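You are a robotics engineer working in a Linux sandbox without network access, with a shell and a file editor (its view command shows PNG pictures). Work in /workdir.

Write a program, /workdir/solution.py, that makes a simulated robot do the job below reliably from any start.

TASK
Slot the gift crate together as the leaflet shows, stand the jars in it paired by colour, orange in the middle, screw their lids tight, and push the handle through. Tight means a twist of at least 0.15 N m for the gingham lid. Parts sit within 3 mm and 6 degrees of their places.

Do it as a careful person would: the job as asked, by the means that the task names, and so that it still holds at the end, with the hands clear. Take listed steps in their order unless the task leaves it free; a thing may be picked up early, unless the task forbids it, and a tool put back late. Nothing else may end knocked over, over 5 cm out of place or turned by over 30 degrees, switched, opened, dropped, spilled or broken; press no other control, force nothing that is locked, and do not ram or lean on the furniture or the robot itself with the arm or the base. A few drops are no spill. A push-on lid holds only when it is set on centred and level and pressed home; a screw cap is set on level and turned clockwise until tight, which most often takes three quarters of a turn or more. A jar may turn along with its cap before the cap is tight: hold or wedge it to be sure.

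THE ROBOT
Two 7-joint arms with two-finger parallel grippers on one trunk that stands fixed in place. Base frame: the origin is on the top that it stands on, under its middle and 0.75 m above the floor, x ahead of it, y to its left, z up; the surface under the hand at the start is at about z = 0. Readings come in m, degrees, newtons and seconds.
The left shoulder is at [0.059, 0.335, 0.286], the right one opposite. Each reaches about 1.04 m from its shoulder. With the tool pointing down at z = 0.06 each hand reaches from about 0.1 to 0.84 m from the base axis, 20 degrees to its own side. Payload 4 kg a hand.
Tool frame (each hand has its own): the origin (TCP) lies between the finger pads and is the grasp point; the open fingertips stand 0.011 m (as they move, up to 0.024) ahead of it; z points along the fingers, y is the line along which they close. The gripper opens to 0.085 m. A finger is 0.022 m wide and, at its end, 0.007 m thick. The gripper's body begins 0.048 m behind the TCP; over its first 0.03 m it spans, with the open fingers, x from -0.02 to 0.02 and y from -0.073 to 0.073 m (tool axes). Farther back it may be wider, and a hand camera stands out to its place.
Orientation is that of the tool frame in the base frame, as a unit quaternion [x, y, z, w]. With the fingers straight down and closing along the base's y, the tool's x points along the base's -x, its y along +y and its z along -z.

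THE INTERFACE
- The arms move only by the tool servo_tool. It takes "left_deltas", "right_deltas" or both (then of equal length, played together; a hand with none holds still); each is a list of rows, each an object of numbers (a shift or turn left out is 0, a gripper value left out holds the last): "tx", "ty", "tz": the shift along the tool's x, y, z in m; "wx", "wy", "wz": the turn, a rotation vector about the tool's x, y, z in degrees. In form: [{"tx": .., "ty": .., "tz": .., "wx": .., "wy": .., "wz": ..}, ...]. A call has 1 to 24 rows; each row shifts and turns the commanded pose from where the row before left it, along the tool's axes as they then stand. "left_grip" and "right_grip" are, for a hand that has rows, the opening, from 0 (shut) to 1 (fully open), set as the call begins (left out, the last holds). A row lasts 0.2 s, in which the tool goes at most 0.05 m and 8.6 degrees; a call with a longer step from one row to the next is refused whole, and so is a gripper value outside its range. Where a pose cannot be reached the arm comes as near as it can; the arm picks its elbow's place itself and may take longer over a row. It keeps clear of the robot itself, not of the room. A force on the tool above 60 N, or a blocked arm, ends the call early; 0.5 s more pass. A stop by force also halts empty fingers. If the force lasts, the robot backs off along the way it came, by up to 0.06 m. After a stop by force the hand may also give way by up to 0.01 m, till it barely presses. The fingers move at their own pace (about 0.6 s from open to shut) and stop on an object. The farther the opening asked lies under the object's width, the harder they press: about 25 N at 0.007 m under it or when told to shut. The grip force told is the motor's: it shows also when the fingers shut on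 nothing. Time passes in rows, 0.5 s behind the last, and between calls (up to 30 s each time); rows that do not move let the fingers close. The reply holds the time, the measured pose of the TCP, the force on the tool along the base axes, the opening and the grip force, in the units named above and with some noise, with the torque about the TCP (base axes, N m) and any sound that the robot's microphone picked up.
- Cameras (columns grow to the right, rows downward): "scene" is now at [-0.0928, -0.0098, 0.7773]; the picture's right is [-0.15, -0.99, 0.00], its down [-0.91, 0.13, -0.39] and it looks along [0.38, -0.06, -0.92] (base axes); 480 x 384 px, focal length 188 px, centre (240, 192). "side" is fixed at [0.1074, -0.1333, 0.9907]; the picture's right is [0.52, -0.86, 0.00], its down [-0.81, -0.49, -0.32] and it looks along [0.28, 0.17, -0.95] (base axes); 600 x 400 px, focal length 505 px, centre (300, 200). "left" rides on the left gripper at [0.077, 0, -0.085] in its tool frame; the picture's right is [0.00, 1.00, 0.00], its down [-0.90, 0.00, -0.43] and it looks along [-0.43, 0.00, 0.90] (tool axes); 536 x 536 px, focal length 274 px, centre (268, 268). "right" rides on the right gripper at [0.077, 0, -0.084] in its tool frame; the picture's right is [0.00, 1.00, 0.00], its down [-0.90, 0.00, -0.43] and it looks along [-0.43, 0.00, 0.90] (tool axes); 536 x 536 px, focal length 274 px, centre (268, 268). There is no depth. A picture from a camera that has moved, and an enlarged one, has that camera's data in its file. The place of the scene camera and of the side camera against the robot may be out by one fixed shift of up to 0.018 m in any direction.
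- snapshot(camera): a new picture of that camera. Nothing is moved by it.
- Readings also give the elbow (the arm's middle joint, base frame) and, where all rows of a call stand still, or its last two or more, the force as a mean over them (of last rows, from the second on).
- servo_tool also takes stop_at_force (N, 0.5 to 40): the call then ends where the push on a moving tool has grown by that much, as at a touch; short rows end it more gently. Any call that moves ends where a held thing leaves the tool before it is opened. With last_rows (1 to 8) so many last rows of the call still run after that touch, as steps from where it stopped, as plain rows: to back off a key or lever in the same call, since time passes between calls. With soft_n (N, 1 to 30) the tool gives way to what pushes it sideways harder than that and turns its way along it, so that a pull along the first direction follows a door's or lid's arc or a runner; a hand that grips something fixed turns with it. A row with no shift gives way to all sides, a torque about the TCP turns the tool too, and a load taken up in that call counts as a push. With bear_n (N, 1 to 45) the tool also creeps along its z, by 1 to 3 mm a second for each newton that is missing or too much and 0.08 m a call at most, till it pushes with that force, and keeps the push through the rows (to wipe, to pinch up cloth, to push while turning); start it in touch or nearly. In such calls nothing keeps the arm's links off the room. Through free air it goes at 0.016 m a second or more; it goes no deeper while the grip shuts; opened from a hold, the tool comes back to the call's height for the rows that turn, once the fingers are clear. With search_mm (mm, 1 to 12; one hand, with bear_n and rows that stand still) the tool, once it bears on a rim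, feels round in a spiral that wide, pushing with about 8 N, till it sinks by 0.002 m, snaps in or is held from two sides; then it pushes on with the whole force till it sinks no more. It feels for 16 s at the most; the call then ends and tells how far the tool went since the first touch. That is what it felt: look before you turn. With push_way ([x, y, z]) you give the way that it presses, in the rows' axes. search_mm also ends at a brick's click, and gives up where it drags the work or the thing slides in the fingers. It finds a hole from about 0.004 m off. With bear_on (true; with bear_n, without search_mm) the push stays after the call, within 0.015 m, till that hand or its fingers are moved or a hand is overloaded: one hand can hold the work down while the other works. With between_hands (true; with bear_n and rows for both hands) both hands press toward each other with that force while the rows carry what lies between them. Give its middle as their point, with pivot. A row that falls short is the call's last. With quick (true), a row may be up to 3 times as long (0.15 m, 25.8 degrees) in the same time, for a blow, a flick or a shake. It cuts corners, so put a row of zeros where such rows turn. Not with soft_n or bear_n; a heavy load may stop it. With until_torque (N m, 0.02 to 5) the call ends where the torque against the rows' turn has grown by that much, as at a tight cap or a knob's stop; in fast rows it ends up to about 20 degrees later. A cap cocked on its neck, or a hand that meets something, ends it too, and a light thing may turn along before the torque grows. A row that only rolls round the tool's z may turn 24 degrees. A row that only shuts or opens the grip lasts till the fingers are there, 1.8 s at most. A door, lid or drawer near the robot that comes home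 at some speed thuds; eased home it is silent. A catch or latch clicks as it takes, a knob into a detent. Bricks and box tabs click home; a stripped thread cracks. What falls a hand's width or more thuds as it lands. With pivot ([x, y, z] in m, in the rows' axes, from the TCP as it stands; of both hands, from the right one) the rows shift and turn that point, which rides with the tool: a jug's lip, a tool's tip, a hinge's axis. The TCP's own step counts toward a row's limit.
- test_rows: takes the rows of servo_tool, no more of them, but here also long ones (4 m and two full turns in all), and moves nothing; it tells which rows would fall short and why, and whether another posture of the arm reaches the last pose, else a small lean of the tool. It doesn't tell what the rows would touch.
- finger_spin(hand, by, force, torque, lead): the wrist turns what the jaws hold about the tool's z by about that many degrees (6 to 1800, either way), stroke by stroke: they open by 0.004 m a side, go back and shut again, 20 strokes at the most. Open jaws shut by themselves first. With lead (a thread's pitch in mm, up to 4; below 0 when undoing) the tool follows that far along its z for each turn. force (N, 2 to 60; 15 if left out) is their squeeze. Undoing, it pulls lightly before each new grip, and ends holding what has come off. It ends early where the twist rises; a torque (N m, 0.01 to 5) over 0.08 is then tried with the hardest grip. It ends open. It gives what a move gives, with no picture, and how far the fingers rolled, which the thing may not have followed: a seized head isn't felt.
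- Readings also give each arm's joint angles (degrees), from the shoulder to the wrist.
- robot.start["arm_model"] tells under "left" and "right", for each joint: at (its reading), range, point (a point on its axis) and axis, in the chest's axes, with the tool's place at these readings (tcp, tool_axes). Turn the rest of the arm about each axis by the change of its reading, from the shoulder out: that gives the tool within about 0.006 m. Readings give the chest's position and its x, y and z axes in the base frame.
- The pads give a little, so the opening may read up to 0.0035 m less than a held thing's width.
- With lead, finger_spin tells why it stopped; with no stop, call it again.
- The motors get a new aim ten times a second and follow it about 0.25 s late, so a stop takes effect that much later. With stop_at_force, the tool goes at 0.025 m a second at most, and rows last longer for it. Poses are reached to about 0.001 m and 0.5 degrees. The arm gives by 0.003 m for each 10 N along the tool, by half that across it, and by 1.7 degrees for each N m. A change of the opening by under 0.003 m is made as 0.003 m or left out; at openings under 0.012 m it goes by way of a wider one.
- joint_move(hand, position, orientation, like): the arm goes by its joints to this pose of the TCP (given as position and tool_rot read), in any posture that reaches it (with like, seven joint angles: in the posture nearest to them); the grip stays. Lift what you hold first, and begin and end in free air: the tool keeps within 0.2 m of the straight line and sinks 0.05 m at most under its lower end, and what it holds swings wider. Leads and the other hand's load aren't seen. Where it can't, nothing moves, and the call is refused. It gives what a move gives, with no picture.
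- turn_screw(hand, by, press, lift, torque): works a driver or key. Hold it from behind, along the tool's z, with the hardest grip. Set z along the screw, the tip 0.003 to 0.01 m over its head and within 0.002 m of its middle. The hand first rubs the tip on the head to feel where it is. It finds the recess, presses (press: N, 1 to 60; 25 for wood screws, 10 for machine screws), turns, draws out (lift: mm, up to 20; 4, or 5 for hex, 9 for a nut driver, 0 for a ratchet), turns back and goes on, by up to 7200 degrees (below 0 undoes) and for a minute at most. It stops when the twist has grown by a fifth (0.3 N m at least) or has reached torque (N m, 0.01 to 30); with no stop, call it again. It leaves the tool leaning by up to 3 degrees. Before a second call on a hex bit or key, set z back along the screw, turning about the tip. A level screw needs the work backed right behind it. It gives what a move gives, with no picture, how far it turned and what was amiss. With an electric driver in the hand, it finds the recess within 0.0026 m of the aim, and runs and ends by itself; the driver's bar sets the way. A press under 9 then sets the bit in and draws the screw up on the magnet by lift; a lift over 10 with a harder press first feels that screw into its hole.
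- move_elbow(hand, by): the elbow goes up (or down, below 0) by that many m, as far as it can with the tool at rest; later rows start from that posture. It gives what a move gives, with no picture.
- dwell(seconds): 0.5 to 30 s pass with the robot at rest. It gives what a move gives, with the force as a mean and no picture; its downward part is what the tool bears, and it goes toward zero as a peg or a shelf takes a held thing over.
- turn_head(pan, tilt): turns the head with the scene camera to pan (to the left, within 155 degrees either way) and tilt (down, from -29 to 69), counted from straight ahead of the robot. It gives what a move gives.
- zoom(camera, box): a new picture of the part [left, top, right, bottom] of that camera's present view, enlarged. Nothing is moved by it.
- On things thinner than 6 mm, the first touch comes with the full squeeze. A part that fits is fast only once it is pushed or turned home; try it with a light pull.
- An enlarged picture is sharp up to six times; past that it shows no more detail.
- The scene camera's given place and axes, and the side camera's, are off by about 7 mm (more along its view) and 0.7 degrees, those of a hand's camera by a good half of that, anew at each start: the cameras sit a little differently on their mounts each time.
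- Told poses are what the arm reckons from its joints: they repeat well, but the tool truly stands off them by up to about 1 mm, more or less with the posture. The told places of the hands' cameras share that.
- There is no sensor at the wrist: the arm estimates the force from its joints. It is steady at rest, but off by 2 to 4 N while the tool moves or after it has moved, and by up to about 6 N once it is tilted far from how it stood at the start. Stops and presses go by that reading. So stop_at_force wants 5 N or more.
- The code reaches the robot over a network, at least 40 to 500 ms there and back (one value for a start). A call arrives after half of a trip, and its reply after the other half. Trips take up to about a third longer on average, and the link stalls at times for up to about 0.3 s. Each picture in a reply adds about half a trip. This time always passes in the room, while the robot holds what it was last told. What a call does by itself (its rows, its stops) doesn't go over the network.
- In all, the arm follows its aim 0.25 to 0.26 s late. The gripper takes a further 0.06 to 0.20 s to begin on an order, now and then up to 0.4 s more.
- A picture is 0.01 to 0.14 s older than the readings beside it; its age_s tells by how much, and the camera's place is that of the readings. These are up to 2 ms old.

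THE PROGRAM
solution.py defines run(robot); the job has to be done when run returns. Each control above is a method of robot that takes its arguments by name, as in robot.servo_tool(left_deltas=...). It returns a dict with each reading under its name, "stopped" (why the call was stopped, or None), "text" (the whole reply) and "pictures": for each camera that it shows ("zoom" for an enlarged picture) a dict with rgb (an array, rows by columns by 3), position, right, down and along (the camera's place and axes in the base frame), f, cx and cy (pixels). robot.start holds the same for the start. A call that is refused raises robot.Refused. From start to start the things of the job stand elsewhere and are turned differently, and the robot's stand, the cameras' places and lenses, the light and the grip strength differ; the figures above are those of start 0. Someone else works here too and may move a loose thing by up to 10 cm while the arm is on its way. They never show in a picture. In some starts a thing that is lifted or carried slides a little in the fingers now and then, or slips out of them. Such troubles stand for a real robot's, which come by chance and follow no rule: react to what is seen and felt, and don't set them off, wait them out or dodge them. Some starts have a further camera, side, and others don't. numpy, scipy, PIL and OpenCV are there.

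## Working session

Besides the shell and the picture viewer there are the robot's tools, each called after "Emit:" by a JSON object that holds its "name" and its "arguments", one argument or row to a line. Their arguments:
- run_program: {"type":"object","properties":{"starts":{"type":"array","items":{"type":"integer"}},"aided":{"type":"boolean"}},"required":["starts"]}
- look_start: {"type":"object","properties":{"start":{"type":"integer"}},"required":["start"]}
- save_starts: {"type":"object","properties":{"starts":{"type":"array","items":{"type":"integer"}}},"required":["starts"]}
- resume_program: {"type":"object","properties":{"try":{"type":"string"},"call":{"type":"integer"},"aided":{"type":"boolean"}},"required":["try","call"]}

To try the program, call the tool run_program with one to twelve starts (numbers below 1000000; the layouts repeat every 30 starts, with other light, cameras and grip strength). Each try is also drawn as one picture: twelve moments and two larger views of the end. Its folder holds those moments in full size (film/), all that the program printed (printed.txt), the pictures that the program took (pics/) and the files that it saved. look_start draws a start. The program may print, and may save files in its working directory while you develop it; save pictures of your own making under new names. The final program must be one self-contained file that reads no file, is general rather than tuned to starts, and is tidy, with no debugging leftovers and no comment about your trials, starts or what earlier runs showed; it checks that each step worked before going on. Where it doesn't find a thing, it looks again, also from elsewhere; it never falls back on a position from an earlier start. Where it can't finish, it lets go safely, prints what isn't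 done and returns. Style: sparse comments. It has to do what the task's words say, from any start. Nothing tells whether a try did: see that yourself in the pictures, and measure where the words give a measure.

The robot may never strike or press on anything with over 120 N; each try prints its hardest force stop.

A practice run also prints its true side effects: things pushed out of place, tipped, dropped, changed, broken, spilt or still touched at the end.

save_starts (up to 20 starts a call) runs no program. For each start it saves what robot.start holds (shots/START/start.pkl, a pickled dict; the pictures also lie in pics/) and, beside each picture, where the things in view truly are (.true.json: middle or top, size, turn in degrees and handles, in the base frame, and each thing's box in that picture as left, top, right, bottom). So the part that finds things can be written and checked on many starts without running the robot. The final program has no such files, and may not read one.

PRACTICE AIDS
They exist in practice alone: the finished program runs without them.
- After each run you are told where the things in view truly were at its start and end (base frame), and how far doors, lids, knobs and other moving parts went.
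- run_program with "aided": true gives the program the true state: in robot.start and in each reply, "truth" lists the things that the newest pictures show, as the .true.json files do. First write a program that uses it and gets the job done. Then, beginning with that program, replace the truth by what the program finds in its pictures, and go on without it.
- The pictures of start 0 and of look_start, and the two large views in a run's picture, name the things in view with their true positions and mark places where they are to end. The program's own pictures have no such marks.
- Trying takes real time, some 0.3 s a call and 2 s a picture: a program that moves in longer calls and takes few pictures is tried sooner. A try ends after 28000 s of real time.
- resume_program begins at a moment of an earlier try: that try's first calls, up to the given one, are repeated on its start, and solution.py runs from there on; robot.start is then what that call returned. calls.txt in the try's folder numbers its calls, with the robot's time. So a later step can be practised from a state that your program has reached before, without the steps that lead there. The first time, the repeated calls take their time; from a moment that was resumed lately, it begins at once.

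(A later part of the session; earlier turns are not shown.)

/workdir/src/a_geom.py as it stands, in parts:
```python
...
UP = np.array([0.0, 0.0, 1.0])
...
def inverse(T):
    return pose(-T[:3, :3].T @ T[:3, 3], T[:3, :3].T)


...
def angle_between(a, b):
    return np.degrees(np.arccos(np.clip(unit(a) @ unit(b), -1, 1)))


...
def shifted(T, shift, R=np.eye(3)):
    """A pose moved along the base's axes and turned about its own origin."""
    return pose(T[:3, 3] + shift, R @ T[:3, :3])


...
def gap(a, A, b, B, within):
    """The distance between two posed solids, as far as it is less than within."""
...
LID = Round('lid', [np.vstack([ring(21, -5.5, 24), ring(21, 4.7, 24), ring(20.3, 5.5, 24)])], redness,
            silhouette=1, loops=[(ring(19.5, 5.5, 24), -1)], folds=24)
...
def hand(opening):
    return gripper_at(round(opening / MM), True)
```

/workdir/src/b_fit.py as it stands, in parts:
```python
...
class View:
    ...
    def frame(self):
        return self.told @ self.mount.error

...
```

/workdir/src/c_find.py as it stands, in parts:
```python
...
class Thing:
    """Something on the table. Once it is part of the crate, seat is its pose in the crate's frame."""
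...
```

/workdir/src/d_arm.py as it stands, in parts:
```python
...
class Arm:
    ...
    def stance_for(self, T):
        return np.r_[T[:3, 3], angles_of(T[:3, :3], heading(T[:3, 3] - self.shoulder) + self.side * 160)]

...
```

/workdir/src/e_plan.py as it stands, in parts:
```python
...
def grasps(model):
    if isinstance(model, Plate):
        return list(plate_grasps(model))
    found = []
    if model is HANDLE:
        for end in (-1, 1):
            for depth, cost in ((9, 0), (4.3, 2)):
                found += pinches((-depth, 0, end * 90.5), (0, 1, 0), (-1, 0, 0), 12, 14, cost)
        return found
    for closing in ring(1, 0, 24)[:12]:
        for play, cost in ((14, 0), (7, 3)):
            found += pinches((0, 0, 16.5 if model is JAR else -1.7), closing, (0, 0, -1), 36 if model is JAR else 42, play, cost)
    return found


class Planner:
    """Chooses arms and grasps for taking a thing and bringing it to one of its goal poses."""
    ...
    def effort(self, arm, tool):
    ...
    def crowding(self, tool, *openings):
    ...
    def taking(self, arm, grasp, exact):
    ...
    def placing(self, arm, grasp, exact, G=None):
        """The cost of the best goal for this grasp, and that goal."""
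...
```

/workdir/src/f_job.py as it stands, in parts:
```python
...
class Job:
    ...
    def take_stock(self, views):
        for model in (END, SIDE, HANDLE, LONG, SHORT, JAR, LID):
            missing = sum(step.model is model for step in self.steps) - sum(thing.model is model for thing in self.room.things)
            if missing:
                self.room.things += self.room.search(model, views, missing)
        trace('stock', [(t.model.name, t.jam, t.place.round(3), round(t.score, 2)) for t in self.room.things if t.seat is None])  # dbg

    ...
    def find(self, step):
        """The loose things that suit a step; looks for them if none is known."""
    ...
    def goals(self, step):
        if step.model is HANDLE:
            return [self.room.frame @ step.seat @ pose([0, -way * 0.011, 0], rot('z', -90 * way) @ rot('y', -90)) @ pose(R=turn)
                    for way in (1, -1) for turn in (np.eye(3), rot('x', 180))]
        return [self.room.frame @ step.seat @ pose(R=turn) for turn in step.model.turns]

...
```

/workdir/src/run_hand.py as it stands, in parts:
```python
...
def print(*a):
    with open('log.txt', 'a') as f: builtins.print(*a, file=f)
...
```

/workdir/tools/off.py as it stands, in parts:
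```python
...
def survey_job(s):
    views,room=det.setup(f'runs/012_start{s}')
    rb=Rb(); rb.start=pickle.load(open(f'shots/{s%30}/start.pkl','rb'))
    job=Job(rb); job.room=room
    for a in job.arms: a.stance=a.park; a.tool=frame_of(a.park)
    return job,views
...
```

```bash
cd /workdir; cat src/f_job.py
```

```text
# ---------------------------------------------------------------- the job

class Step:
    """A part's seat in the crate's frame and the way there: offsets x, y, z in mm and a yaw. The first is for looking."""

    def __init__(self, name, model, place, yaw=0, via=(), jam=None):
        self.name, self.model, self.via, self.jam = name, model, np.array(via, float), jam
        self.seat = pose(np.multiply(place, MM), rot('z', yaw))
        self.thing = None


def leaflet_steps():
    cells = [(x, y, jam) for y, jam in ((56, 'cherry'), (0, 'apricot'), (-56, 'grape')) for x in (28, -28)]
    return [*(Step('end', END, (0, y, 73), 0, [(0, 0, 28, 0)]) for y in (-84, 84)),
            *(Step('side', SIDE, (x, 0, 40), 90, [(0, 0, 50, 0)]) for x in (-56, 56)),
            Step('long divider', LONG, (0, 0, 36), 90, [(0, 0, 52, 35), (0, 0, 42, 22), (0, 0, 6, 20), (0, 0, 6, 0)]),
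            *(Step('short divider', SHORT, (0, y, 36), 0, [(0, 0, 50, 0)]) for y in (-28, 28)),
            *(Step(jam + ' jar', JAR, (x, y, 47), 0, [(0, -y / 5, 64, 0), (0, 0, 58, 0)], jam) for x, y, jam in cells),
            *(Step(f'lid on a {jam} jar', LID, (x, y, 73.5), 0, [(0, -y / 5, 35, 0), (0, 0, 14, 0)]) for x, y, jam in cells),
            Step('handle', HANDLE, (0, 0, 121))]


class Job:
    def __init__(self, robot):
        self.arms = left, right = Arm(robot, 'left'), Arm(robot, 'right')
        left.other, right.other = right, left
        self.steps, self.room, self.failures, self.last_seen = leaflet_steps(), None, [], None

    def work(self):
        if not restore(self):  # dbg
            self.get_bearings()  # dedent
        for step in self.steps:
            if step.thing: continue  # dbg
            checkpoint(self, step)  # dbg
            self.carry_out(step)
        checkpoint(self, None)  # dbg
        self.inspect()

    # Moving about

    def clearance(self, arm, stance, opening=None, but=()):
        tool = frame_of(stance)
        moving = [(hand(arm.opening if opening is None else opening), tool)]
        moving += [(arm.held.model, tool @ arm.in_hand)] if arm.held and arm.held not in but else []
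        around = self.room.others(arm.held, *but) + [(thing.model, thing.T) for thing in self.room.fixtures]
        around.append((hand(arm.other.opening), arm.other.tool))
        return min(gap(*one, *other, 0.02) for one in moving for other in around)

    def travel(self, arm, goal, opening=None):
        """Go to a stance, as high up as it takes to pass everything."""
        start, widest = arm.stance, max(arm.opening, opening or 0)
        path = arm.arc(start, goal)
        if self.room:
            need = max(0.9 * min(self.clearance(arm, stance, widest) for stance in (start, goal)), 6 * MM)
            for height in np.arange(max(start[2], goal[2]), 0.42, 0.025):
                if all(self.clearance(arm, stance, widest) > need for stance in path):
                    break
                up, over = (np.r_[stance[:2], height, stance[3:]] for stance in (start, goal))
                path = [up, up, *arm.arc(up, over), over, goal]
        arm.move(*path, goal, goal, opening=opening)

    def park(self, arm):
        if np.abs(arm.stance[:3] - arm.park[:3]).max() > 0.01:
            self.travel(arm, arm.park)

    def hover(self, arm, goal, opening):
        """The nearest free stance from which the hand can go straight to the goal."""
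        stances = [arm.backed(distance, goal) for distance in np.arange(0.06, 0.2, 0.015)]
        return next((stance for stance in stances if self.clearance(arm, stance, opening) > 0.012), stances[-1])

    def vantage(self, arm, target, yaws, distance=0.2, pitch=0):
        for lean, extra in ((0, 0), (0, 0.04), (20, 0), (0, 0.08), (-15, 0.04), (20, 0.08), (0, 0.14), (35, 0.08)):
            for yaw in yaws:
                stance = arm.aim(target, distance + extra, yaw, pitch + lean)
                if arm.reaches(stance) and (not self.room or self.clearance(arm, stance) > 0.018):
                    return stance
        return None

    def view_of(self, arm, target, yaws, distance=0.2, pitch=0):
        stance = self.vantage(arm, target, yaws, distance, pitch)
        if stance is None:
            raise Trouble('no place to look from')
        self.travel(arm, stance)
        return arm.look()

    # Looking round

    def get_bearings(self):
        for arm in self.arms:
            self.travel(arm, arm.park, 0.085)
        views, base = [], self.spot_base()
        for arm in self.arms:
            self.park(arm.other)
            own = []
            for turn in (0, 35):
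                for yaw, pitch, distance in ((10, 0, 0.27), (90, 0, 0.27), (170, 15, 0.3), (170, -15, 0.28), (250, 0, 0.27)):
                    own.append(self.view_of(arm, base[:3, 3], [arm.side * (yaw - turn)], distance, pitch))
                found, score = calibrate(own, base)
                trace('calibrated', arm.name, score, found[:3, 3], arm.mount.error[:3, 3])  # dbg
                if score > 0.7:
                    break
                base = self.spot_base(arm)
            else:
                raise Trouble(f'the {arm.name} camera could not be calibrated')
            base = found
            views += own + self.scan(arm, base[:3, 3], 0)
        self.room = Room(views, base)
        self.take_stock(views)

    def spot_base(self, arm=None):
        arm = arm or self.arms[0]
        for x, y, yaw in ((0.32, 0, 90), (0.32, 0, 180), (0.42, 0.1, 10), (0.3, -0.1, 140)):
            view = self.view_of(arm, np.array([x, y, MAT]), [arm.side * yaw], 0.34)
            base, score = find_base(view, (x, y), (0.25, 0.25))
            if score > 0.65:
                return base
        raise Trouble('the crate\'s base is not to be seen')

    def scan(self, arm, middle, turn):
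        """Pictures of this arm's half of the table."""
        sights = ((0.19, 0.08, 200, 0), (0.16, 0.25, 180, 10), (-0.04, 0.27, 180, -5), (0.08, 0.27, 90, 10), (0.02, 0.3, 20, -10))
        views = []
        for x, y, yaw, pitch in sights:
            stance = arm.aim(np.array([middle[0] + x, middle[1] + y * arm.side, MAT]), 0.34, (yaw + turn) * arm.side, pitch)
            stance[0] = max(stance[0], arm.shoulder[0] + np.sqrt(max(0.27 ** 2 - (stance[1] - arm.shoulder[1]) ** 2, 0)))
            if arm.reaches(stance):
                self.travel(arm, stance, 0.085)
                views.append(arm.look())
        return views

    def take_stock(self, views):
        for model in (END, SIDE, HANDLE, LONG, SHORT, JAR, LID):
            missing = sum(step.model is model for step in self.steps) - sum(thing.model is model for thing in self.room.things)
            if missing:
                self.room.things += self.room.search(model, views, missing)
        trace('stock', [(t.model.name, t.jam, t.place.round(3), round(t.score, 2)) for t in self.room.things if t.seat is None])  # dbg

    def look_about(self, place, turn):
        """Pictures of a place from several sides."""
        arm = self.arms[int(place[1] < 0)]
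        self.park(arm.other)
        target = np.r_[place[:2], MAT]
        stances = [self.vantage(arm, target, [arm.side * (yaw + turn)], 0.28) for yaw in (30, 120, 210)]
        views = []
        for stance in (stance for stance in stances if stance is not None):
            self.travel(arm, stance, 0.085)
            views.append(arm.look())
        return views

    def find(self, step):
        """The loose things that suit a step; looks for them if none is known."""
        for turn in (None, 0, 45, -45):
            loose = [thing for thing in self.room.things if thing.model is step.model and thing.jam == step.jam and thing.seat is None]
            if loose:
                return loose
            if turn is None:
                views = [] if self.last_seen is None else self.look_about(self.last_seen, 0)
            else:
                views = self.look_about(self.room.frame[:3, 3], turn)
                for arm in self.arms:
                    self.park(arm.other)
                    views += self.scan(arm, self.room.frame[:3, 3], turn)
            if views:
                self.take_stock(views)
        raise Trouble(f'no {step.name} is to be found')

    def find_crate(self, view):
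        if not self.room.track_crate([view]):
            raise Trouble('the crate is not where it was')

    # Taking

    def goals(self, step):
        if step.model is HANDLE:
            return [self.room.frame @ step.seat @ pose([0, -way * 0.011, 0], rot('z', -90 * way) @ rot('y', -90)) @ pose(R=turn)
                    for way in (1, -1) for turn in (np.eye(3), rot('x', 180))]
        return [self.room.frame @ step.seat @ pose(R=turn) for turn in step.model.turns]

    def plan(self, step, thing, views, arms):
        for _ in range(6):
            arm, grasp = Planner(self.room, thing, self.goals(step), views, self.failures).choose(arms)
            goal = arm.stance_for(thing.T @ grasp.G)
            hover = self.hover(arm, goal, grasp.entry)
            if arm.can_follow([np.r_[hover[:2], max(hover[2], arm.stance[2]), hover[3:]], hover, goal]):
                return arm, grasp, hover
            self.failures.append((arm, frame_of(goal)))
        raise Trouble(f'the {step.name} is out of reach')

    def fetch(self, step):
        """Take a part for this step, looking at it closely first."""
        thing = min(self.find(step), key=lambda thing: thing.score < 0.62)
        self.last_seen = thing.place.copy()
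        arm, grasp, hover = self.plan(step, thing, [], self.arms)
        views = []
        for _ in range(7):
            if not views or views[-1].mount is not arm.mount:
                self.park(arm.other)
                views = [self.view_of(arm, thing.place, hover[3] + np.array([70, -70, 110, -110, 35, -35, 0]))]
            elif len(views) > 1 and close_to(frame_of(hover), frame_of(arm.stance), 0.02, 16):
                break
            else:
                self.travel(arm, hover, grasp.entry)
                views.append(arm.look())
            before = thing.T
            if not self.room.track(thing, views[-3:]):
                raise Trouble(f'the {step.name} is not where it was')
            compare('seen', thing)  # dbg
            if not close_to(before, thing.T, 0.012, 180):
                views = views[-1:]
            self.check_neighbours(thing, views)
            arm, grasp, hover = self.plan(step, thing, views, self.arms)
        else:
            raise Trouble(f'the {step.name} was not seen well enough')
        self.travel(arm, hover, grasp.entry)
        self.grip(arm, thing, grasp)
        arm.move(arm.backed(0.03), step=0.01)
        arm.move(self.hover(arm, arm.backed(-0.03), grasp.width))
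        return arm

    def check_neighbours(self, thing, views):
        for other in list(self.room.things):
            if other.seat is None and other is not thing and np.linalg.norm(other.place - thing.place) < 0.16:
                if views[-1].sees(apply(other.T, other.model.corners), self.room.others(other)).mean() > 0.85 and len(views) == 1:
                    if not self.room.track(other, views):
                        trace('lost neighbour', other.model.name, other.place)  # dbg

    def grip(self, arm, thing, grasp):
        """Come in along the fingers and shut them on the thing."""
        goal, start = arm.stance_for(thing.T @ grasp.G), arm.stance
        blocked = arm.feel(goal) and np.linalg.norm(arm.tool[:3, 3] - goal[:3]) > 1.5 * MM
        if not blocked:
            in_hand = inverse(grasp.G)
            in_hand[[0, 2], 3] = (inverse(arm.tool) @ thing.T)[[0, 2], 3]
            arm.shut()
            trace('grip', thing.model.name, arm.opening, grasp.width)  # dbg
            if -3.5 * MM < arm.opening - grasp.width < 2 * MM:
                arm.held, arm.grasp, arm.in_hand = thing, grasp, in_hand
                return
            arm.let_go(grasp.entry)
        self.failures.append((arm, frame_of(goal)))
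        arm.move(start, step=0.015)
        raise Trouble(f'the {thing.model.name} was not gripped')

    def check_grip(self, arm, view):
        """See how the thing sits in the fingers now."""
        thing = arm.held
        compare('held before', thing)  # dbg
        T, score = best_fit(thing.model, thing.T, [view], (3, 0.7, 2, 0.4, 5, 6 if thing.model is JAR else 0.4),
                            axes=view.tool[:3, :3], enough=0.6)
        if score > 0.45:
            arm.in_hand, thing.T = inverse(view.tool) @ T, T
        compare('held %.2f' % score, thing)  # dbg

    def hand_over(self, giver, planner):
        thing, taker, first = giver.held, giver.other, inverse(giver.in_hand)
        second = planner.partner(giver, giver.grasp, first)[1]
        if second is None:
            raise Trouble(f'the {thing.model.name} can not be brought upright')
        middle, across = unit(first[:3, 2] + second.G[:3, 2]), unit(first[:3, 2] - second.G[:3, 2]) * giver.side
        R = np.array([np.cross(across, middle), -across, -middle])
        T = pose([0.42, 0, 0.24] - R @ (first[:3, 3] + second.G[:3, 3]) / 2, R)
        self.travel(giver, giver.stance_for(T @ first))
        self.check_grip(giver, giver.look())
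        views = []
        for distance in (0.1, 0.06):
            stance = taker.backed(distance, taker.stance_for(thing.T @ second.G))
            if not views:
                stance = taker.aim(thing.place, 0.19, stance[3] - 25 * taker.side)
                stance = stance if self.clearance(taker, stance) > 0.015 else taker.backed(0.06, stance)
            self.travel(taker, stance, second.entry)
            views.append(taker.look())
            seen = self.room.measure(thing.model, thing.T, views, [thing], 0.72)
            compare('offered %.2f' % seen.score, seen)  # dbg
            if seen.score > 0.5:
                giver.in_hand, thing.T = inverse(giver.tool) @ seen.T, seen.T
        taker.move(taker.backed(0.055, taker.stance_for(thing.T @ second.G)))
        self.grip(taker, thing, second)
        giver.let_go(giver.grasp.release)
        giver.move(giver.backed(0.08), step=0.015)
        self.park(giver)
        return taker

    # Putting in

    def carry_out(self, step):
        self.failures = []
        for _ in range(7):
            try:
                arm = next((arm for arm in self.arms if arm.held), None) or self.fetch(step)
                if step.model is HANDLE:
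                    return self.thread_handle(arm, step)
                if step.model is LID:
                    return self.fit_lid(arm, step)
                return self.fit_part(arm, step)
            except Trouble as trouble:
                print(f'{step.name}: {trouble}')
                trace('TROUBLE', trouble)  # dbg
                self.regroup()
        raise Trouble(f'the {step.name} would not go in')

    def regroup(self):
        """After a mishap: draw both hands up, and forget a thing that has left the fingers."""
        for arm in self.arms:
            if arm.held and not arm.holds():
                self.last_seen = arm.held.place.copy()
                self.room.things.remove(arm.held)
                arm.held = None
            if arm.stance[2] < 0.25:
                arm.attempt(arm.backed(0.05), step=0.015)
                arm.attempt(np.r_[arm.stance[:2], max(arm.stance[2], 0.25), arm.stance[3:]], step=0.025)

    def fit_part(self, arm, step):
        thing = arm.held
        planner = Planner(self.room, thing, self.goals(step))
        if planner.placing(arm, arm.grasp, True, inverse(arm.in_hand))[1] is None:
            arm = self.hand_over(arm, planner)
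        goal = planner.placing(arm, arm.grasp, True, inverse(arm.in_hand))[1]
        if goal is None:
            raise Trouble(f'no room for the hand at the {step.name}\'s seat')
        seat = inverse(self.room.frame) @ goal
        self.lower(arm, seat, step.via)
        arm.let_go(arm.grasp.release)
        arm.move(self.hover(arm, arm.stance, arm.opening), step=0.02)
        if not self.sits_in(arm, thing, seat):
            raise Trouble(f'the {step.name} is not in its place')
        thing.seat = inverse(self.room.frame) @ thing.T if step.model is JAR else seat
        step.thing = thing

    def lower(self, arm, seat, via, force=8.0):
        """Bring the held thing over its seat, look, and set it in; where it catches, look again and try beside."""
        def stance(offset):
            return arm.stance_for(self.room.frame @ shifted(seat, offset[:3] * MM, rot('z', offset[3])) @ inverse(arm.in_hand))

        def look():
            arm.move(arm.stance)
            view = arm.look()
            self.check_grip(arm, view)
            self.find_crate(view)

        for rise in (40, 0):
            self.travel(arm, stance(via[0] + [0, 0, rise, 0]))
            look()
        for x, y in ((0, 0), (0, 0), (1.5, 0), (-1.5, 0), (0, 1.5), (0, -1.5)):
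            path = [stance(offset + [x, y, 0, 0]) for offset in via]
            arm.move(path[0], path[0], step=0.01)
            arm.feel(*path[1:], stance(np.array([x, y, -2.5, 0])), force=force)
            short = arm.held.place[2] - (self.room.frame @ seat)[2, 3]
            trace('lowered', x, y, short); compare('lowered', arm.held)  # dbg
            if short < 2 * MM:
                return
            arm.move(*[s for s in path[::-1] if s[2] > arm.stance[2]], step=0.01)
            look()
        raise Trouble(f'the {arm.held.model.name} catches')

    def sits_in(self, arm, thing, seat):
        """Measure a part that was let go, from a second side if the first leaves doubt."""
        arm.move(arm.stance)
        views = [arm.look()]
        while True:
            self.find_crate(views[-1])
            seen = self.room.measure(thing.model, thing.T, views, [thing], 0.6)
            compare('placed %.2f' % seen.score, seen)  # dbg
            goal = self.room.frame @ seat
            trace('placed', (seen.place - goal[:3, 3]) * 1000, apart(seen.T, goal))  # dbg
            if seen.score > 0.45 and close_to(seen.T, goal, 2.6 * MM, 9 if thing.model is JAR else 3):
                thing.T = seen.T
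                return True
            if len(views) == 3:
                thing.T = seen.T
                return False
            views.append(self.view_of(arm, thing.place, arm.stance[3] + np.array([70, -70, 140, -140])))

    # Lids

    def stroke_range(self, arm, over):
        """The widest range of yaws that the hand can sweep with a lid at this pose."""
        stance = arm.stance_for(pose(apply(over, inverse(arm.in_hand)[:3, 3] * [0, 0, 1]), DOWN))
        stance[2] -= 2.5 * MM
        jar = [thing for thing in self.room.things if np.linalg.norm(thing.place[:2] - stance[:2]) < 0.015]
        yaws = heading(stance[:3] - arm.shoulder) + arm.side * 160 + np.arange(-150, 151, 3)
        free = [self.clearance(arm, np.r_[stance[:3], yaw, 0, 0], arm.grasp.release, jar + [arm.held]) > 1.2 * MM for yaw in yaws]
        spans = np.flatnonzero(np.diff(np.r_[0, free, 0])).reshape(-1, 2)
        trace('spans', [(yaws[a].round(), yaws[b - 1].round()) for a, b in spans])  # dbg
        if not len(spans) or np.ptp(spans, axis=1).max() < 11:
            raise Trouble('no room to turn the lid')
        first, last = max(spans, key=lambda span: min(span[1] - span[0], 25) - abs(span.mean() - 50) / 100)
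        middle, half = (yaws[first] + yaws[last - 1]) / 2, min((yaws[last - 1] - yaws[first]) / 2, 25)
        return middle - half, middle + half

    def fit_lid(self, arm, step):
        lid = arm.held
        jar = min((s.thing for s in self.steps if s.model is JAR), key=lambda jar: np.linalg.norm(jar.seat[:2, 3] - step.seat[:2, 3]))
        seat = pose([*jar.seat[:2, 3], step.seat[2, 3]])
        low, high = self.stroke_range(arm, self.room.frame @ seat)
        seat[:3, :3] = rot('z', heading((self.room.frame[:3, :3].T @ facing(high) @ arm.in_hand[:3, :3])[:, 0]))
        self.lower(arm, seat, step.via, force=5.5)
        self.screw(arm, low, high)
        arm.move(self.hover(arm, arm.stance, arm.opening), step=0.02)
        arm.move(arm.stance)
        view = arm.look()
        self.find_crate(view)
        seen = self.room.measure(LID, lid.T, [view], [lid, jar], 0.6)
        compare('screwed %.2f' % seen.score, seen); compare('jar', jar)  # dbg
        lid.seat = inverse(self.room.frame) @ lid.T
        step.thing = lid

    def screw(self, arm, low, high):
        """Turn the lid stroke by stroke till the jar is wedged and the fingers slip round it, then ease the jar back."""
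        lid, grasp, in_hand = arm.held, arm.grasp, arm.in_hand
        start = arm.stance.copy()
        checks, turned = weave(arm.look(), lid.T), 0.0

        def stance(yaw, angle):
            return np.r_[start[:2], start[2] - LEAD * angle / 360, yaw, start[4:] * (turned == 0)]

        for _ in range(25):
            span = arm.stance[3] - low
            end = stance(low, turned + span)
            arm.move(end, end, end, turn=5)
            view = arm.look()
            now = weave(view, lid.T)
            if now is None or checks is None:
                raise Trouble('the lid is not to be seen')
            went = span / 2 + wrap(checks - now - span / 2, 90)
            checks, turned = now, turned + went
            trace('stroke', span, went, turned, arm.opening); compare('stroke', lid)  # dbg
            if went < 8 and span > 28:
                break
            arm.let_go(grasp.release)
            arm.move(stance(high, turned), stance(high, turned))
            arm.shut()
            arm.held = lid
        else:
            raise Trouble('the lid does not get tight')
        arm.move(arm.stance + [0, 0, 0, 25, 0, 0], turn=5)
        arm.move(arm.stance)
        arm.let_go(grasp.release)

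    # Handle

    def sight_tip(self, arm, end, tip):
        """Have the free hand look at the handle beside this end, and note how it lies in the fingers."""
        handle, views = arm.held, []
        hole = apply(end.T, END.hole)
        for yaw in (0, 180):
            view = self.view_of(arm.other, hole, [heading(self.room.frame[:3, 0]) + yaw], 0.2, -20)
            T, score = best_fit(END, end.T, [view], (3, 3, 3, 2, 0.5, 0.5), self.room.others(end), end.T[:3, :3], 0.7)
            trace('end', score, (apply(T, END.hole) - hole) * 1000)  # dbg
            view.told, view.tool = (shifted(P, hole - apply(T, END.hole)) for P in (view.told, view.tool))
            views.append(view)
        T, score = best_fit(HANDLE, handle.T, views, (2, 2, 3, 1.6, 1.6, 0), self.room.others(handle), handle.T[:3, :3], 0.7)
        trace('tip', score, (apply(T, tip) - apply(handle.T, tip)) * 1000); compare('handle', Thing(HANDLE, T))  # dbg
        if score < 0.4:
            raise Trouble('the handle is not to be seen')
        return T

    def thread_handle(self, arm, step):
        handle = arm.held
        goal = Planner(self.room, handle, self.goals(step)).placing(arm, arm.grasp, True, inverse(arm.in_hand))[1]
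        if goal is None:
            raise Trouble('no room to push the handle in')
        seat = inverse(self.room.frame) @ goal
        tip = np.array([0, 0, -np.sign(arm.grasp.G[2, 3]) * HANDLE.height / 2])
        way = unit(seat[:3, :3] @ tip)
        near, far = sorted((s.thing for s in self.steps if s.model is END), key=lambda end: end.seat[:3, 3] @ way)

        def stance(short, rise=0.0):
            return arm.stance_for(self.room.frame @ shifted(seat, UP * rise - way * short) @ inverse(arm.in_hand))

        def advance(distance):
            along = unit(handle.T[:3, :3] @ tip)
            if arm.feel(arm.stance + np.r_[along * distance, 0, 0, 0], force=6):
                arm.move(arm.stance - np.r_[along * 0.012, 0, 0, 0], step=0.01)
                raise Trouble('the handle catches')
            compare('advanced', handle)  # dbg

        self.travel(arm, stance(0.2, 0.05))
        view = arm.look()
        self.check_grip(arm, view)
        self.travel(arm, stance(0.188))
        for _ in range(3):
            T = self.sight_tip(arm, near, tip)
            error = np.linalg.norm(apply(T, tip) - apply(handle.T, tip))
            arm.in_hand = inverse(arm.tool) @ T
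            arm.move(*[stance(0.185)] * 3, step=0.01)
            if error < 1 * MM:
                break
        advance(0.03)
        advance(0.138)
        for _ in range(3):
            T = self.sight_tip(arm, far, tip)
            arm.in_hand = inverse(arm.tool) @ T
            pivot, hole = apply(near.T, END.hole), apply(far.T, END.hole)
            turn = np.cross(unit(apply(T, tip) - pivot), unit(hole - pivot))
            swung = pose(pivot, spin(turn)) @ pose(-pivot) @ frame_of(arm.stance)
            arm.move(*[arm.stance_for(swung)] * 3, step=0.005)
            if np.linalg.norm(turn) * 0.16 < 0.8 * MM:
                break
        advance((apply(self.room.frame @ seat, tip) - apply(handle.T, tip)) @ self.room.frame[:3, :3] @ way)
        self.park(arm.other)
        grasp, along = arm.grasp, np.r_[unit(handle.T[:3, :3] @ tip), 0, 0, 0]
        arm.let_go(grasp.entry)
        arm.move(*[arm.stance - along * 0.011] * 2, step=0.01)
        arm.shut()
        arm.feel(arm.stance + along * 0.011, force=8)
        arm.let_go(grasp.entry)
        arm.move(arm.stance - along * 0.02, step=0.01)
        arm.move(arm.backed(0.08))
        handle.seat = shifted(seat, way * 0.011)
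        handle.T = self.room.frame @ handle.seat
        step.thing = handle

    # The end

    def inspect(self):
        views = self.look_about(self.room.frame[:3, 3], 0)
        self.room.track_crate(views)
        for step in self.steps:
            seen = self.room.measure(step.model, step.thing.T, views, [step.thing])
            compare('final %.2f' % seen.score, seen)  # dbg

    def withdraw(self):
        """Put down what is held and take both hands away."""
        for arm in self.arms:
            self.park(arm)


def run(robot):
    job = Job(robot)
    try:
        job.work()
    except (Trouble, robot.Refused) as trouble:
        print('Stopped:', trouble)
    job.withdraw()
    left = [step.name for step in job.steps if step.thing is None]
    print('Not done: ' + ', '.join(left) if left else 'The crate is packed.')
    finish(job)  # dbg
```

```bash
cd /workdir; cat src/z_debug.py tools/build.py tools/off.py tools/t1.py
```

```text
import builtins, time, pickle, os
np.set_printoptions(precision=4, suppress=True, linewidth=200)
STATE = dict(calls=0, truth=[], t=0, looks=[], t0=time.time(), job=None)
MODELS = {m.name: m for m in (BASE, END, SIDE, LONG, SHORT, JAR, LID, HANDLE)}
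def fmt(a):
    if isinstance(a, (float, np.floating)): return '%.4g' % a
    if isinstance(a, np.ndarray) and a.shape == (4, 4): return '%s y%.2f' % ((a[:3, 3] * 1000).round(1), heading(a[:3, 0]))
    if isinstance(a, (tuple, list)): return '(' + ' '.join(map(fmt, a)) + ')'
    return str(a)
def trace(*a):
    with open('log.txt', 'a') as f: builtins.print('%d %.0f' % (STATE['calls'], STATE['t']), *map(fmt, a), file=f)
def heard(reply, why):
    sounds = [l for l in reply['text'].split('\n') if 'sound' in l or 'heard' in l or 'microphone' in l]
    if sounds or why: trace('  ..', (why or '')[:160], sounds or '')
def looked(arm, view, reply):
    STATE['looks'].append(dict(call=STATE['calls'], arm=arm.name, tool=view.tool, opening=view.opening, other=(arm.other.opening, arm.other.tool),
        held=arm.held and (arm.held.model.name, arm.in_hand), truth=reply.get('truth'), things=dump(STATE['job'].room) if STATE['job'].room else None))
def dump(room):
    return dict(frame=room.frame, things=[(t.model.name, t.T, t.score, t.jam, t.seat) for t in room.things])
def compare(tag, thing):
    c = [t for t in STATE['truth'] if thing.model.name in t['name']]
    if not c: return trace(tag, thing.model.name, thing.T, 'tilt %.1f' % angle_between(thing.T[:3, 2], UP))
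    t = min(c, key=lambda t: np.linalg.norm(t['centre'] - thing.place))
    trace(tag, thing.model.name, 'err', ((thing.place - t['centre']) * 1000).round(1), 'true', np.array(t['centre']), 'yaw %.1f/%s' % (heading(thing.T[:3, 0]), t['yaw']), 'tilt %.1f/%s' % (angle_between(thing.T[:3, 2], UP), t.get('tilt')))
def save(job):
    pickle.dump(dict(looks=STATE['looks'], mounts={a.name: (a.mount.error, a.mount.gain) for a in job.arms}), open('looks.pkl', 'wb'))
def checkpoint(job, step):
    r = job.room; k = job.steps.index(step) if step else len(job.steps)
    trace('=== step', k, step and step.name, 'real %.0f' % (time.time() - STATE['t0']))
    pickle.dump(dict(calls=STATE['calls'], room=dump(r), done=[s.thing and r.things.index(s.thing) for s in job.steps],
        rest={n: getattr(r, n) for n in ('centre', 'half', 'tray', 'tray_half')}, fixtures=[(f.model.pieces, f.T) for f in r.fixtures],
        arms=[(a.stance, a.mount.error, a.mount.gain, a.camera) for a in job.arms]), open('state%d.pkl' % k, 'wb'))
    save(job)
def restore(job):
    STATE['job'] = job
    if not RESUME: return False
    d = pickle.load(open(RESUME, 'rb')); STATE['calls'] = d['calls']
    r = job.room = Room.__new__(Room); r.__dict__.update(d['rest']); r.frame = d['room']['frame']; r.things = []
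    r.fixtures = [Thing(Solid(p), T) for p, T in d['fixtures']]; r.leaflet = r.fixtures[2] if len(r.fixtures) > 2 else None
    for name, T, score, jam, seat in d['room']['things']:
        t = Thing(MODELS[name], T, score); t.jam, t.seat = jam, seat; r.things.append(t)
    for s, k in zip(job.steps, d['done']): s.thing = k and r.things[k]
    for a, (stance, error, gain, camera) in zip(job.arms, d['arms']):
        a.stance, a.mount.error, a.mount.gain, a.camera = stance, error, gain, camera
    return True
def finish(job):
    save(job); trace('=== end real %.0f' % (time.time() - STATE['t0']))
class Spy:
    def __init__(self, robot):
        self.robot, self.start, self.Refused = robot, dict(robot.start), robot.Refused
        if RESUME: self.start['pictures'] = pickle.load(open('/workdir/shots/0/start.pkl', 'rb'))['pictures']
    def __getattr__(self, name):
        def call(**k):
            STATE['calls'] += 1
            reply = getattr(self.robot, name)(**k)
            STATE['truth'] = reply.get('truth') or STATE['truth']; STATE['t'] = reply.get('time_s', STATE['t'])
            return reply
        return call
plain_run = run
def run(robot):
    try:
        plain_run(Spy(robot))
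    except Exception:
        import traceback; trace(traceback.format_exc()); save(STATE['job']); raise
"""build.py dev [resume state file] | final"""
import sys, glob, re
text=''.join(open(f).read() for f in sorted(glob.glob('/workdir/src/[a-y]_*.py')))
if sys.argv[1]=='dev':
    text+=open('/workdir/src/z_debug.py').read()+'RESUME = %r\n'%(('/workdir/'+sys.argv[2]) if len(sys.argv)>2 else None)
else:
    lines=[l for l in text.split('\n') if not l.endswith('# dbg')]
    text='\n'.join(l[4:-len('  # dedent')] if l.endswith('# dedent') else l for l in lines)
compile(text,'solution.py','exec')
open('/workdir/solution.py','w').write(text); print(len(text.split('\n')),'lines')
import sys,time; sys.path.insert(0,'tools'); sys.path.insert(0,'.')
import solution as S, det, dev, pickle, numpy as np
from solution import *
from dev import draw, draw_solid, mont, load, truth
S.trace=lambda *a: print(*map(S.fmt,a))
for name in ('View','Mount'): setattr(dev,name,getattr(S,name))
for n in ('find_base','calibrate','Room'): setattr(det,n,getattr(S,n))
class Rb: pass
def survey_job(s):
    views,room=det.setup(f'runs/012_start{s}')
    rb=Rb(); rb.start=pickle.load(open(f'shots/{s%30}/start.pkl','rb'))
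    job=Job(rb); job.room=room
    for a in job.arms: a.stance=a.park; a.tool=frame_of(a.park)
    return job,views
def replay(run):
    d=pickle.load(open(run+'/looks.pkl','rb')); mounts={}
    for n,(e,g) in d['mounts'].items(): mounts[n]=S.Mount(); mounts[n].error,mounts[n].gain=e,g
    import glob; out=[]
    files={n:sorted(f for f in glob.glob(f'{run}/pics/*_{n}.png') if not f.endswith(f'/000_{n}.png')) for n in mounts}
    for n in files: files[n].sort(key=lambda f:int(f.split('/')[-1].split('_')[0]))
    for l in d['looks']:
        f=files[l['arm']].pop(0)
        v=S.View(load(f),mounts[l['arm']],l['tool'],l['opening'],[(hand(l['other'][0]),l['other'][1])]); v.info=l; v.file=f; v.call=l['call']; out.append(v)
    return out
import sys,time; sys.path.insert(0,'tools'); sys.path.insert(0,'.')
import solution as S, det, dev, pickle, numpy as np
from solution import *
S.trace=lambda *a: print(*map(S.fmt,a))
for name in ('View','Mount'): setattr(dev,name,getattr(S,name))
for n in ('find_base','calibrate','Room'): setattr(det,n,getattr(S,n))
class Rb: pass
for s in map(int,sys.argv[1:]):
    views,room=det.setup(f'runs/012_start{s}')
    rb=Rb(); rb.start=pickle.load(open(f'shots/{s%30}/start.pkl','rb'))
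    job=Job(rb); job.room=room; job.take_stock(views)
    for a in job.arms: a.stance=a.park; a.tool=frame_of(a.park)
    for step in job.steps:
        t0=time.time(); th=job.find(step)[0]
        P=Planner(room,th,job.goals(step),views)
        arm,g=P.choose(job.arms); c,goal=P.placing(arm,g,True)
        if goal is None:
            c,g2=P.partner(arm,g,g.G); print('   handover',c,g.G[:3,3],g2.G[:3,3]); arm=arm.other; g=g2; c,goal=P.placing(arm,g,True)
        print('   put',round(c,1),arm.stance_for(goal@g.G),'%.1fs'%(time.time()-t0))
        if step.model is LID:
            arm.held,arm.grasp,arm.in_hand=th,g,inverse(g.G); job.stroke_range(arm,goal); arm.held=None; goal=shifted(goal,[0,0,-.0025])
        th.T=goal; th.seat=inverse(room.frame)@goal; step.thing=th
```

```bash
cd /workdir; sed -i 's/16.5 if model is JAR else -1.7/16.5 if model is JAR else 0.5/; s/jar + \[arm.held\]) > 1.2 \* MM/jar + [arm.held]) > 0.5 * MM/' src/e_plan.py src/f_job.py; python3 tools/build.py dev; time python3 tools/t1.py 30 2>&1 | tail -50
```

```text
1763 lines
   put 1.3 [ 0.3404 -0.0845  0.1347  0.0411 -0.      0.    ] 0.1s
plan end 0.3121 (left [ 0.2928  0.2199  0.1343 89.9659  0.2138  0.2013] 0.022)
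   put 0.0 [ 0.3403  0.0835  0.1347  0.0411 -0.      0.    ] 0.0s
plan side 0.007414 (left [ 0.4639  0.2698  0.0491 90.0321 -0.0198 -0.0447] 0.022)
   put 0.0 [ 0.2843 -0.0005  0.0617 90.0411 -0.      0.    ] 0.1s
plan side 0.00632 (left [ 0.5154  0.2697  0.0493 89.9708  0.1547  0.0143] 0.022)
   put 0.0 [ 0.3963 -0.0004  0.0617 90.0411 -0.      0.    ] 0.1s
plan long divider 23.44 (left [  0.2316   0.2376   0.0326 106.868  -17.5168  -8.6367] 0.042)
   handover 1.3315792310538639 [0.0468 0.0239 0.    ] [-0.0126  0.      0.0275]
   put 0.9 [  0.3403   0.0122   0.0635 -89.9589  12.       0.    ] 3.8s
plan short divider 10.54 (left [ 0.2246  0.0734  0.0438 60.1817 11.5025  0.7514] 0.022)
   put 8.1 [ 0.3697 -0.0284  0.0635  0.0411 12.      0.    ] 2.4s
plan short divider 45.77 (right [   0.5568   -0.085     0.0277 -176.9035   34.2831    0.1167] 0.0491)
   handover 14.64758332833313 [-0.0278  0.0234 -0.0122] [-0.035   0.      0.0281]
   put 4.5 [  0.3053   0.0275   0.0641   0.0411 -24.       0.    ] 2.3s
plan jar 3.718 (right [  0.4373  -0.249    0.0749 -73.5268  -3.3401  -3.8925] 0.05)
   put 3.6 [  0.3683   0.0556   0.0868 -74.9589  -0.       0.    ] 0.3s
plan jar 9.513 (right [  0.5123  -0.1707   0.0734 -89.566    0.4674  -0.9006] 0.05)
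   put 9.5 [  0.3123   0.0555   0.0868 -89.9589  -0.       0.    ] 0.7s
plan jar 1.946 (right [  0.5117  -0.2504   0.0733 -89.1533  -2.0353   3.9025] 0.05)
   put 1.8 [  0.3683  -0.0004   0.0868 -89.9589  -0.       0.    ] 0.2s
plan jar 3.02 (right [  0.4365  -0.3309   0.0739 -51.7164   0.536    0.8611] 0.05)
   put 3.0 [  0.3123  -0.0005   0.0868 -59.9589  -0.       0.    ] 0.4s
plan jar 2.832 (right [   0.5122   -0.3316    0.073  -194.3535    1.4374   -3.745 ] 0.05)
   put 2.8 [   0.3684   -0.0564    0.0868 -104.9589   -0.        0.    ] 0.2s
plan jar 8.702 (right [  0.4363  -0.17     0.0749 -90.7273  -1.6395   1.626 ] 0.05)
   put 8.7 [  0.3124  -0.0565   0.0868 -89.9589  -0.       0.    ] 0.7s
plan lid 3.027 (right [   0.3607   -0.1706    0.0395 -251.8115   -0.4023    0.0325] 0.056)
   put 3.0 [  0.3683   0.0556   0.0965 -74.9589  -0.       0.    ] 0.6s
spans ((-258 -234) (-96 -54))
plan lid 8.331 (right [  0.3582  -0.2316   0.038  -93.9237  -0.4983   0.043 ] 0.056)
   put 8.0 [  0.3123   0.0555   0.0965 -89.9589  -0.       0.    ] 1.0s
spans ((-124 -85))
plan lid 1.012 (right [  0.2866  -0.2077   0.0396 -90.7912   0.5844   0.8086] 0.056)
   put 1.0 [   0.3683   -0.0004    0.0965 -134.9589   -0.        0.    ] 0.4s
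spans ((-263 37))
plan lid 1.726 (right [  0.3548  -0.3172   0.0377 -78.8092   1.7275  -0.0243] 0.056)
   put 1.0 [   0.3123   -0.0005    0.0965 -134.9589   -0.        0.    ] 0.4s
spans ((-257 43))
plan lid 4.912 (left [ 0.1939 -0.1184  0.0303 21.3453 -1.8089 -0.0855] 0.056)
   put 3.0 [ 0.3684 -0.0564  0.0965 75.0411 -0.      0.    ] 0.4s
spans ((57 96) (237 258))
plan lid inf None
Traceback (most recent call last):
  File "/workdir/tools/t1.py", line 16, in <module>
    arm,g=P.choose(job.arms); c,goal=P.placing(arm,g,True)
          ~~~~~~~~^^^^^^^^^^
  File "/workdir/solution.py", line 1142, in choose
    raise Trouble(f'the {self.thing.model.name} is out of the fingers\' reach')
solution.Trouble: the lid is out of the fingers' reach
real	0m48.799s
user	0m48.498s
sys	0m1.268s
```

```bash
cd /workdir; cat > tools/t2.py <<'E'
from off import *
job,views=survey_job(30); job.take_stock(views); room=job.room
for t in room.things:
    if t.model is LID:
        P=Planner(room,t,[],views)
        print(t.place, angle_between(t.T[:3,2],UP), t.score)
        for arm in job.arms:
            print(arm.name,[round(P.effort(arm,t.T@g.G),1) for g in grasps(LID)[:48:4]],[round(P.crowding(t.T@g.G,g.entry,g.width),1) for g in grasps(LID)[:48:4]])
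E
python3 tools/t2.py 2>&1 | tail -20
```

```text
left [340.3  -0.5  15. ] 0.93 [0.9102 0.9274 1.    ] right [339.7  -1.   15.6] 0.95 [0.8658 0.9171 1.    ] 
stock ((end None [0.349 0.22  0.072] 0.87) (end None [0.293 0.22  0.073] 0.87) (side None [0.464 0.27  0.027] 0.89) (side None [0.515 0.27  0.028] 0.85) (handle None [ 0.515 -0.001  0.024] 0.92) (long divider None [0.224 0.283 0.007] 0.74) (short divider None [0.21  0.048 0.016] 0.9) (short divider None [ 0.567 -0.057  0.004] 0.82) (jar grape [ 0.514 -0.329  0.033] 0.81) (jar grape [ 0.437 -0.171  0.035] 0.73) (jar cherry [ 0.435 -0.252  0.035] 0.73) (jar cherry [ 0.512 -0.17   0.034] 0.72) (jar apricot [ 0.514 -0.252  0.034] 0.71) (jar apricot [ 0.437 -0.33   0.034] 0.66) (lid None [ 0.361 -0.17   0.016] 0.79) (lid None [ 0.358 -0.232  0.015] 0.74) (lid None [ 0.287 -0.207  0.017] 0.74) (lid None [ 0.355 -0.317  0.015] 0.72) (lid None [ 0.195 -0.118  0.007] 0.7) (lid None [ 0.285 -0.331  0.014] 0.68))
[ 0.3607 -0.1704  0.0165] 0.4036166265799012 0.7874657736346027
left [inf, inf, inf, np.float64(4.9), np.float64(2.9), np.float64(2.6), np.float64(2.6), np.float64(2.6), np.float64(2.6), np.float64(2.6), np.float64(2.6), np.float64(2.6)] [np.float64(4.0), np.float64(4.9), np.float64(0.0), np.float64(0.0), np.float64(4.1), np.float64(2.0), np.float64(2.0), np.float64(4.9), np.float64(0.6), np.float64(0.0), np.float64(1.6), np.float64(5.0)]
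right [np.float64(0.0), np.float64(0.0), np.float64(0.0), np.float64(0.0), np.float64(0.0), np.float64(0.0), np.float64(1.3), np.float64(3.3), inf, inf, inf, np.float64(3.4)] [np.float64(4.0), np.float64(4.9), np.float64(0.0), np.float64(0.0), np.float64(4.1), np.float64(2.0), np.float64(2.0), np.float64(4.9), np.float64(0.6), np.float64(0.0), np.float64(1.6), np.float64(5.0)]
[ 0.3582 -0.2318  0.015 ] 0.5001618751564522 0.7409008608436195
left [inf, inf, inf, np.float64(6.4), np.float64(4.4), np.float64(3.5), np.float64(3.5), np.float64(3.5), np.float64(3.5), np.float64(3.5), np.float64(3.5), np.float64(3.5)] [np.float64(4.0), np.float64(1.0), np.float64(0.4), np.float64(0.4), np.float64(2.8), np.float64(9.1), np.float64(9.1), np.float64(9.1), np.float64(5.3), np.float64(0.4), np.float64(3.4), np.float64(3.3)]
right [np.float64(0.0), np.float64(0.0), np.float64(0.0), np.float64(0.0), np.float64(0.0), np.float64(0.0), np.float64(1.6), np.float64(3.6), inf, inf, inf, np.float64(3.1)] [np.float64(4.0), np.float64(1.0), np.float64(0.4), np.float64(0.4), np.float64(2.8), np.float64(9.1), np.float64(9.1), np.float64(9.1), np.float64(5.3), np.float64(0.4), np.float64(3.4), np.float64(3.3)]
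[ 0.2869 -0.2075  0.0167] 0.997642689716812 0.7357200845483823
left [inf, inf, np.float64(6.9), np.float64(4.9), np.float64(3.1), np.float64(3.1), np.float64(3.1), np.float64(3.1), np.float64(3.1), np.float64(3.1), np.float64(3.1), np.float64(3.1)] [np.float64(0.0), np.float64(0.0), np.float64(0.0), np.float64(0.0), np.float64(0.0), np.float64(0.0), np.float64(0.0), np.float64(0.0), np.float64(0.0), np.float64(0.0), np.float64(0.0), np.float64(0.0)]
right [np.float64(0.0), np.float64(0.0), np.float64(0.0), np.float64(0.0), np.float64(0.0), np.float64(0.0), np.float64(0.7), np.float64(2.7), inf, inf, inf, inf] [np.float64(0.0), np.float64(0.0), np.float64(0.0), np.float64(0.0), np.float64(0.0), np.float64(0.0), np.float64(0.0), np.float64(0.0), np.float64(0.0), np.float64(0.0), np.float64(0.0), np.float64(0.0)]
[ 0.3546 -0.3165  0.0147] 1.7276651401252183 0.7203036772250944
left [inf, inf, inf, inf, inf, inf, inf, inf, inf, inf, inf, inf] [np.float64(1.8), np.float64(1.2), np.float64(0.9), np.float64(1.0), np.float64(1.1), np.float64(1.2), np.float64(1.2), np.float64(1.2), np.float64(1.2), np.float64(1.2), np.float64(1.2), np.float64(2.3)]
right [np.float64(0.0), np.float64(0.0), np.float64(0.0), np.float64(0.0), np.float64(0.0), np.float64(1.7), np.float64(3.7), inf, inf, inf, np.float64(3.0), np.float64(1.0)] [np.float64(1.8), np.float64(1.2), np.float64(0.9), np.float64(1.0), np.float64(1.1), np.float64(1.2), np.float64(1.2), np.float64(1.2), np.float64(1.2), np.float64(1.2), np.float64(1.2), np.float64(2.3)]
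[ 0.1946 -0.1181  0.0073] 1.810881311487575 0.6977119861613016
left [inf, inf, inf, np.float64(3.8), np.float64(1.8), np.float64(1.8), np.float64(1.8), np.float64(1.8), np.float64(1.8), np.float64(1.8), np.float64(1.8), np.float64(1.8)] [np.float64(0.3), np.float64(0.3), np.float64(0.3), np.float64(0.3), np.float64(0.3), np.float64(0.3), np.float64(0.2), np.float64(0.1), np.float64(0.1), np.float64(0.1), np.float64(0.2), np.float64(0.3)]
right [inf, inf, inf, inf, inf, inf, inf, inf, inf, inf, inf, inf] [np.float64(0.3), np.float64(0.3), np.float64(0.3), np.float64(0.3), np.float64(0.3), np.float64(0.3), np.float64(0.2), np.float64(0.1), np.float64(0.1), np.float64(0.1), np.float64(0.2), np.float64(0.3)]
[ 0.2854 -0.3306  0.0145] 4.7942617143604975 0.6802529812672206
left [inf, inf, inf, inf, inf, inf, inf, inf, inf, inf, inf, inf] [np.float64(4.0), np.float64(3.9), np.float64(3.8), np.float64(4.0), np.float64(3.8), np.float64(3.4), np.float64(2.7), np.float64(1.9), np.float64(1.8), np.float64(2.6), np.float64(3.3), np.float64(3.8)]
right [inf, inf, inf, inf, inf, inf, inf, inf, inf, inf, inf, inf] [np.float64(4.0), np.float64(3.9), np.float64(3.8), np.float64(4.0), np.float64(3.8), np.float64(3.4), np.float64(2.7), np.float64(1.9), np.float64(1.8), np.float64(2.6), np.float64(3.3), np.float64(3.8)]
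```

```bash
cd /workdir; cat > tools/t2.py <<'E'
from off import *
job,views=survey_job(30); room=job.room
for step in job.steps[:-2]:
    th=Thing(step.model,room.frame@step.seat); 
    if step.model is LID: th.T=shifted(th.T,[0,0,-.0025])
    th.seat=inverse(room.frame)@th.T; room.things.append(th)
step=job.steps[-2]; arm=job.arms[1]
g=grasps(LID)[0]
for goal in job.goals(step):
    tool=goal@g.G
    print(arm.stance_for(tool)[3].round(), [(o.model.name, round(gap(hand(g.release),tool,o.model,o.T,.008)*1000,1)) for o in room.things if gap(hand(g.release),tool,o.model,o.T,.008)<.004])
E
python3 tools/t2.py 2>&1 | tail -25
```

```text
left [340.3  -0.5  15. ] 0.93 [0.9102 0.9274 1.    ] right [339.7  -1.   15.6] 0.95 [0.8658 0.9171 1.    ] 
-90.0 []
-75.0 [('lid', np.float64(2.9))]
-60.0 [('end', np.float64(2.5)), ('lid', np.float64(3.1))]
-45.0 [('end', np.float64(-1.8))]
-30.0 [('end', np.float64(-2.9)), ('lid', np.float64(3.1))]
-15.0 [('end', np.float64(-3.5)), ('lid', np.float64(2.8))]
0.0 [('end', np.float64(-3.9))]
15.0 [('end', np.float64(-5.4)), ('lid', np.float64(2.8))]
30.0 [('end', np.float64(-5.4)), ('lid', np.float64(3.1))]
45.0 [('end', np.float64(-5.7))]
60.0 [('end', np.float64(-6.0)), ('lid', np.float64(3.1))]
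-285.0 [('end', np.float64(-2.7)), ('lid', np.float64(2.9))]
-270.0 []
-255.0 [('lid', np.float64(2.9))]
-240.0 [('end', np.float64(2.5)), ('lid', np.float64(3.1))]
-225.0 [('end', np.float64(-1.8))]
-210.0 [('end', np.float64(-3.7)), ('lid', np.float64(3.1))]
-195.0 [('end', np.float64(-3.6)), ('lid', np.float64(2.8))]
-180.0 [('end', np.float64(-3.9))]
-165.0 [('end', np.float64(-5.4)), ('lid', np.float64(2.8))]
-150.0 [('end', np.float64(-5.4)), ('lid', np.float64(3.1))]
-135.0 [('end', np.float64(-5.7))]
-120.0 [('end', np.float64(-6.0)), ('lid', np.float64(3.1))]
-105.0 [('end', np.float64(-2.7)), ('lid', np.float64(2.9))]
```

```bash
cd /workdir; cat > tools/t2.py <<'E'
from off import *
job,views=survey_job(30); room=job.room; job.take_stock(views)
for step in job.steps[:-2]:
    th=job.find(step)[0]; th.T=room.frame@step.seat
    if step.model is LID: th.T=shifted(th.T,[0,0,-.0025])
    th.seat=inverse(room.frame)@th.T
step=job.steps[-2]; arm=job.arms[1]; th=job.find(step)[0]; print(th.T)
P=Planner(room,th,job.goals(step),views)
for g in grasps(LID)[::4]:
    print(P.taking(arm,g,False),P.taking(arm,g,True),P.placing(arm,g,True)[0])
E
python3 tools/t2.py 2>&1 | tail -17
```

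```text
stock ((end None [0.349 0.22  0.072] 0.87) (end None [0.293 0.22  0.073] 0.87) (side None [0.464 0.27  0.027] 0.89) (side None [0.515 0.27  0.028] 0.85) (handle None [ 0.515 -0.001  0.024] 0.92) (long divider None [0.224 0.283 0.007] 0.74) (short divider None [0.21  0.048 0.016] 0.9) (short divider None [ 0.567 -0.057  0.004] 0.82) (jar grape [ 0.514 -0.329  0.033] 0.81) (jar grape [ 0.437 -0.171  0.035] 0.73) (jar cherry [ 0.435 -0.252  0.035] 0.73) (jar cherry [ 0.512 -0.17   0.034] 0.72) (jar apricot [ 0.514 -0.252  0.034] 0.71) (jar apricot [ 0.437 -0.33   0.034] 0.66) (lid None [ 0.361 -0.17   0.016] 0.79) (lid None [ 0.358 -0.232  0.015] 0.74) (lid None [ 0.287 -0.207  0.017] 0.74) (lid None [ 0.355 -0.317  0.015] 0.72) (lid None [ 0.195 -0.118  0.007] 0.7) (lid None [ 0.285 -0.331  0.014] 0.68))
[[ 0.9956 -0.0559 -0.075   0.2854]
 [ 0.0533  0.9979 -0.0368 -0.3306]
 [ 0.0769  0.0327  0.9965  0.0145]
 [ 0.      0.      0.      1.    ]]
inf inf 7.187499999999998
inf inf 7.187499999999998
inf inf 7.187499999999998
inf inf 7.187499999999998
inf inf 7.187499999999998
inf inf 7.187499999999998
inf inf 7.187499999999998
inf inf 7.187499999999998
inf inf 7.187499999999998
inf inf 7.187499999999998
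inf inf 7.187499999999998
inf inf 7.187499999999998
```

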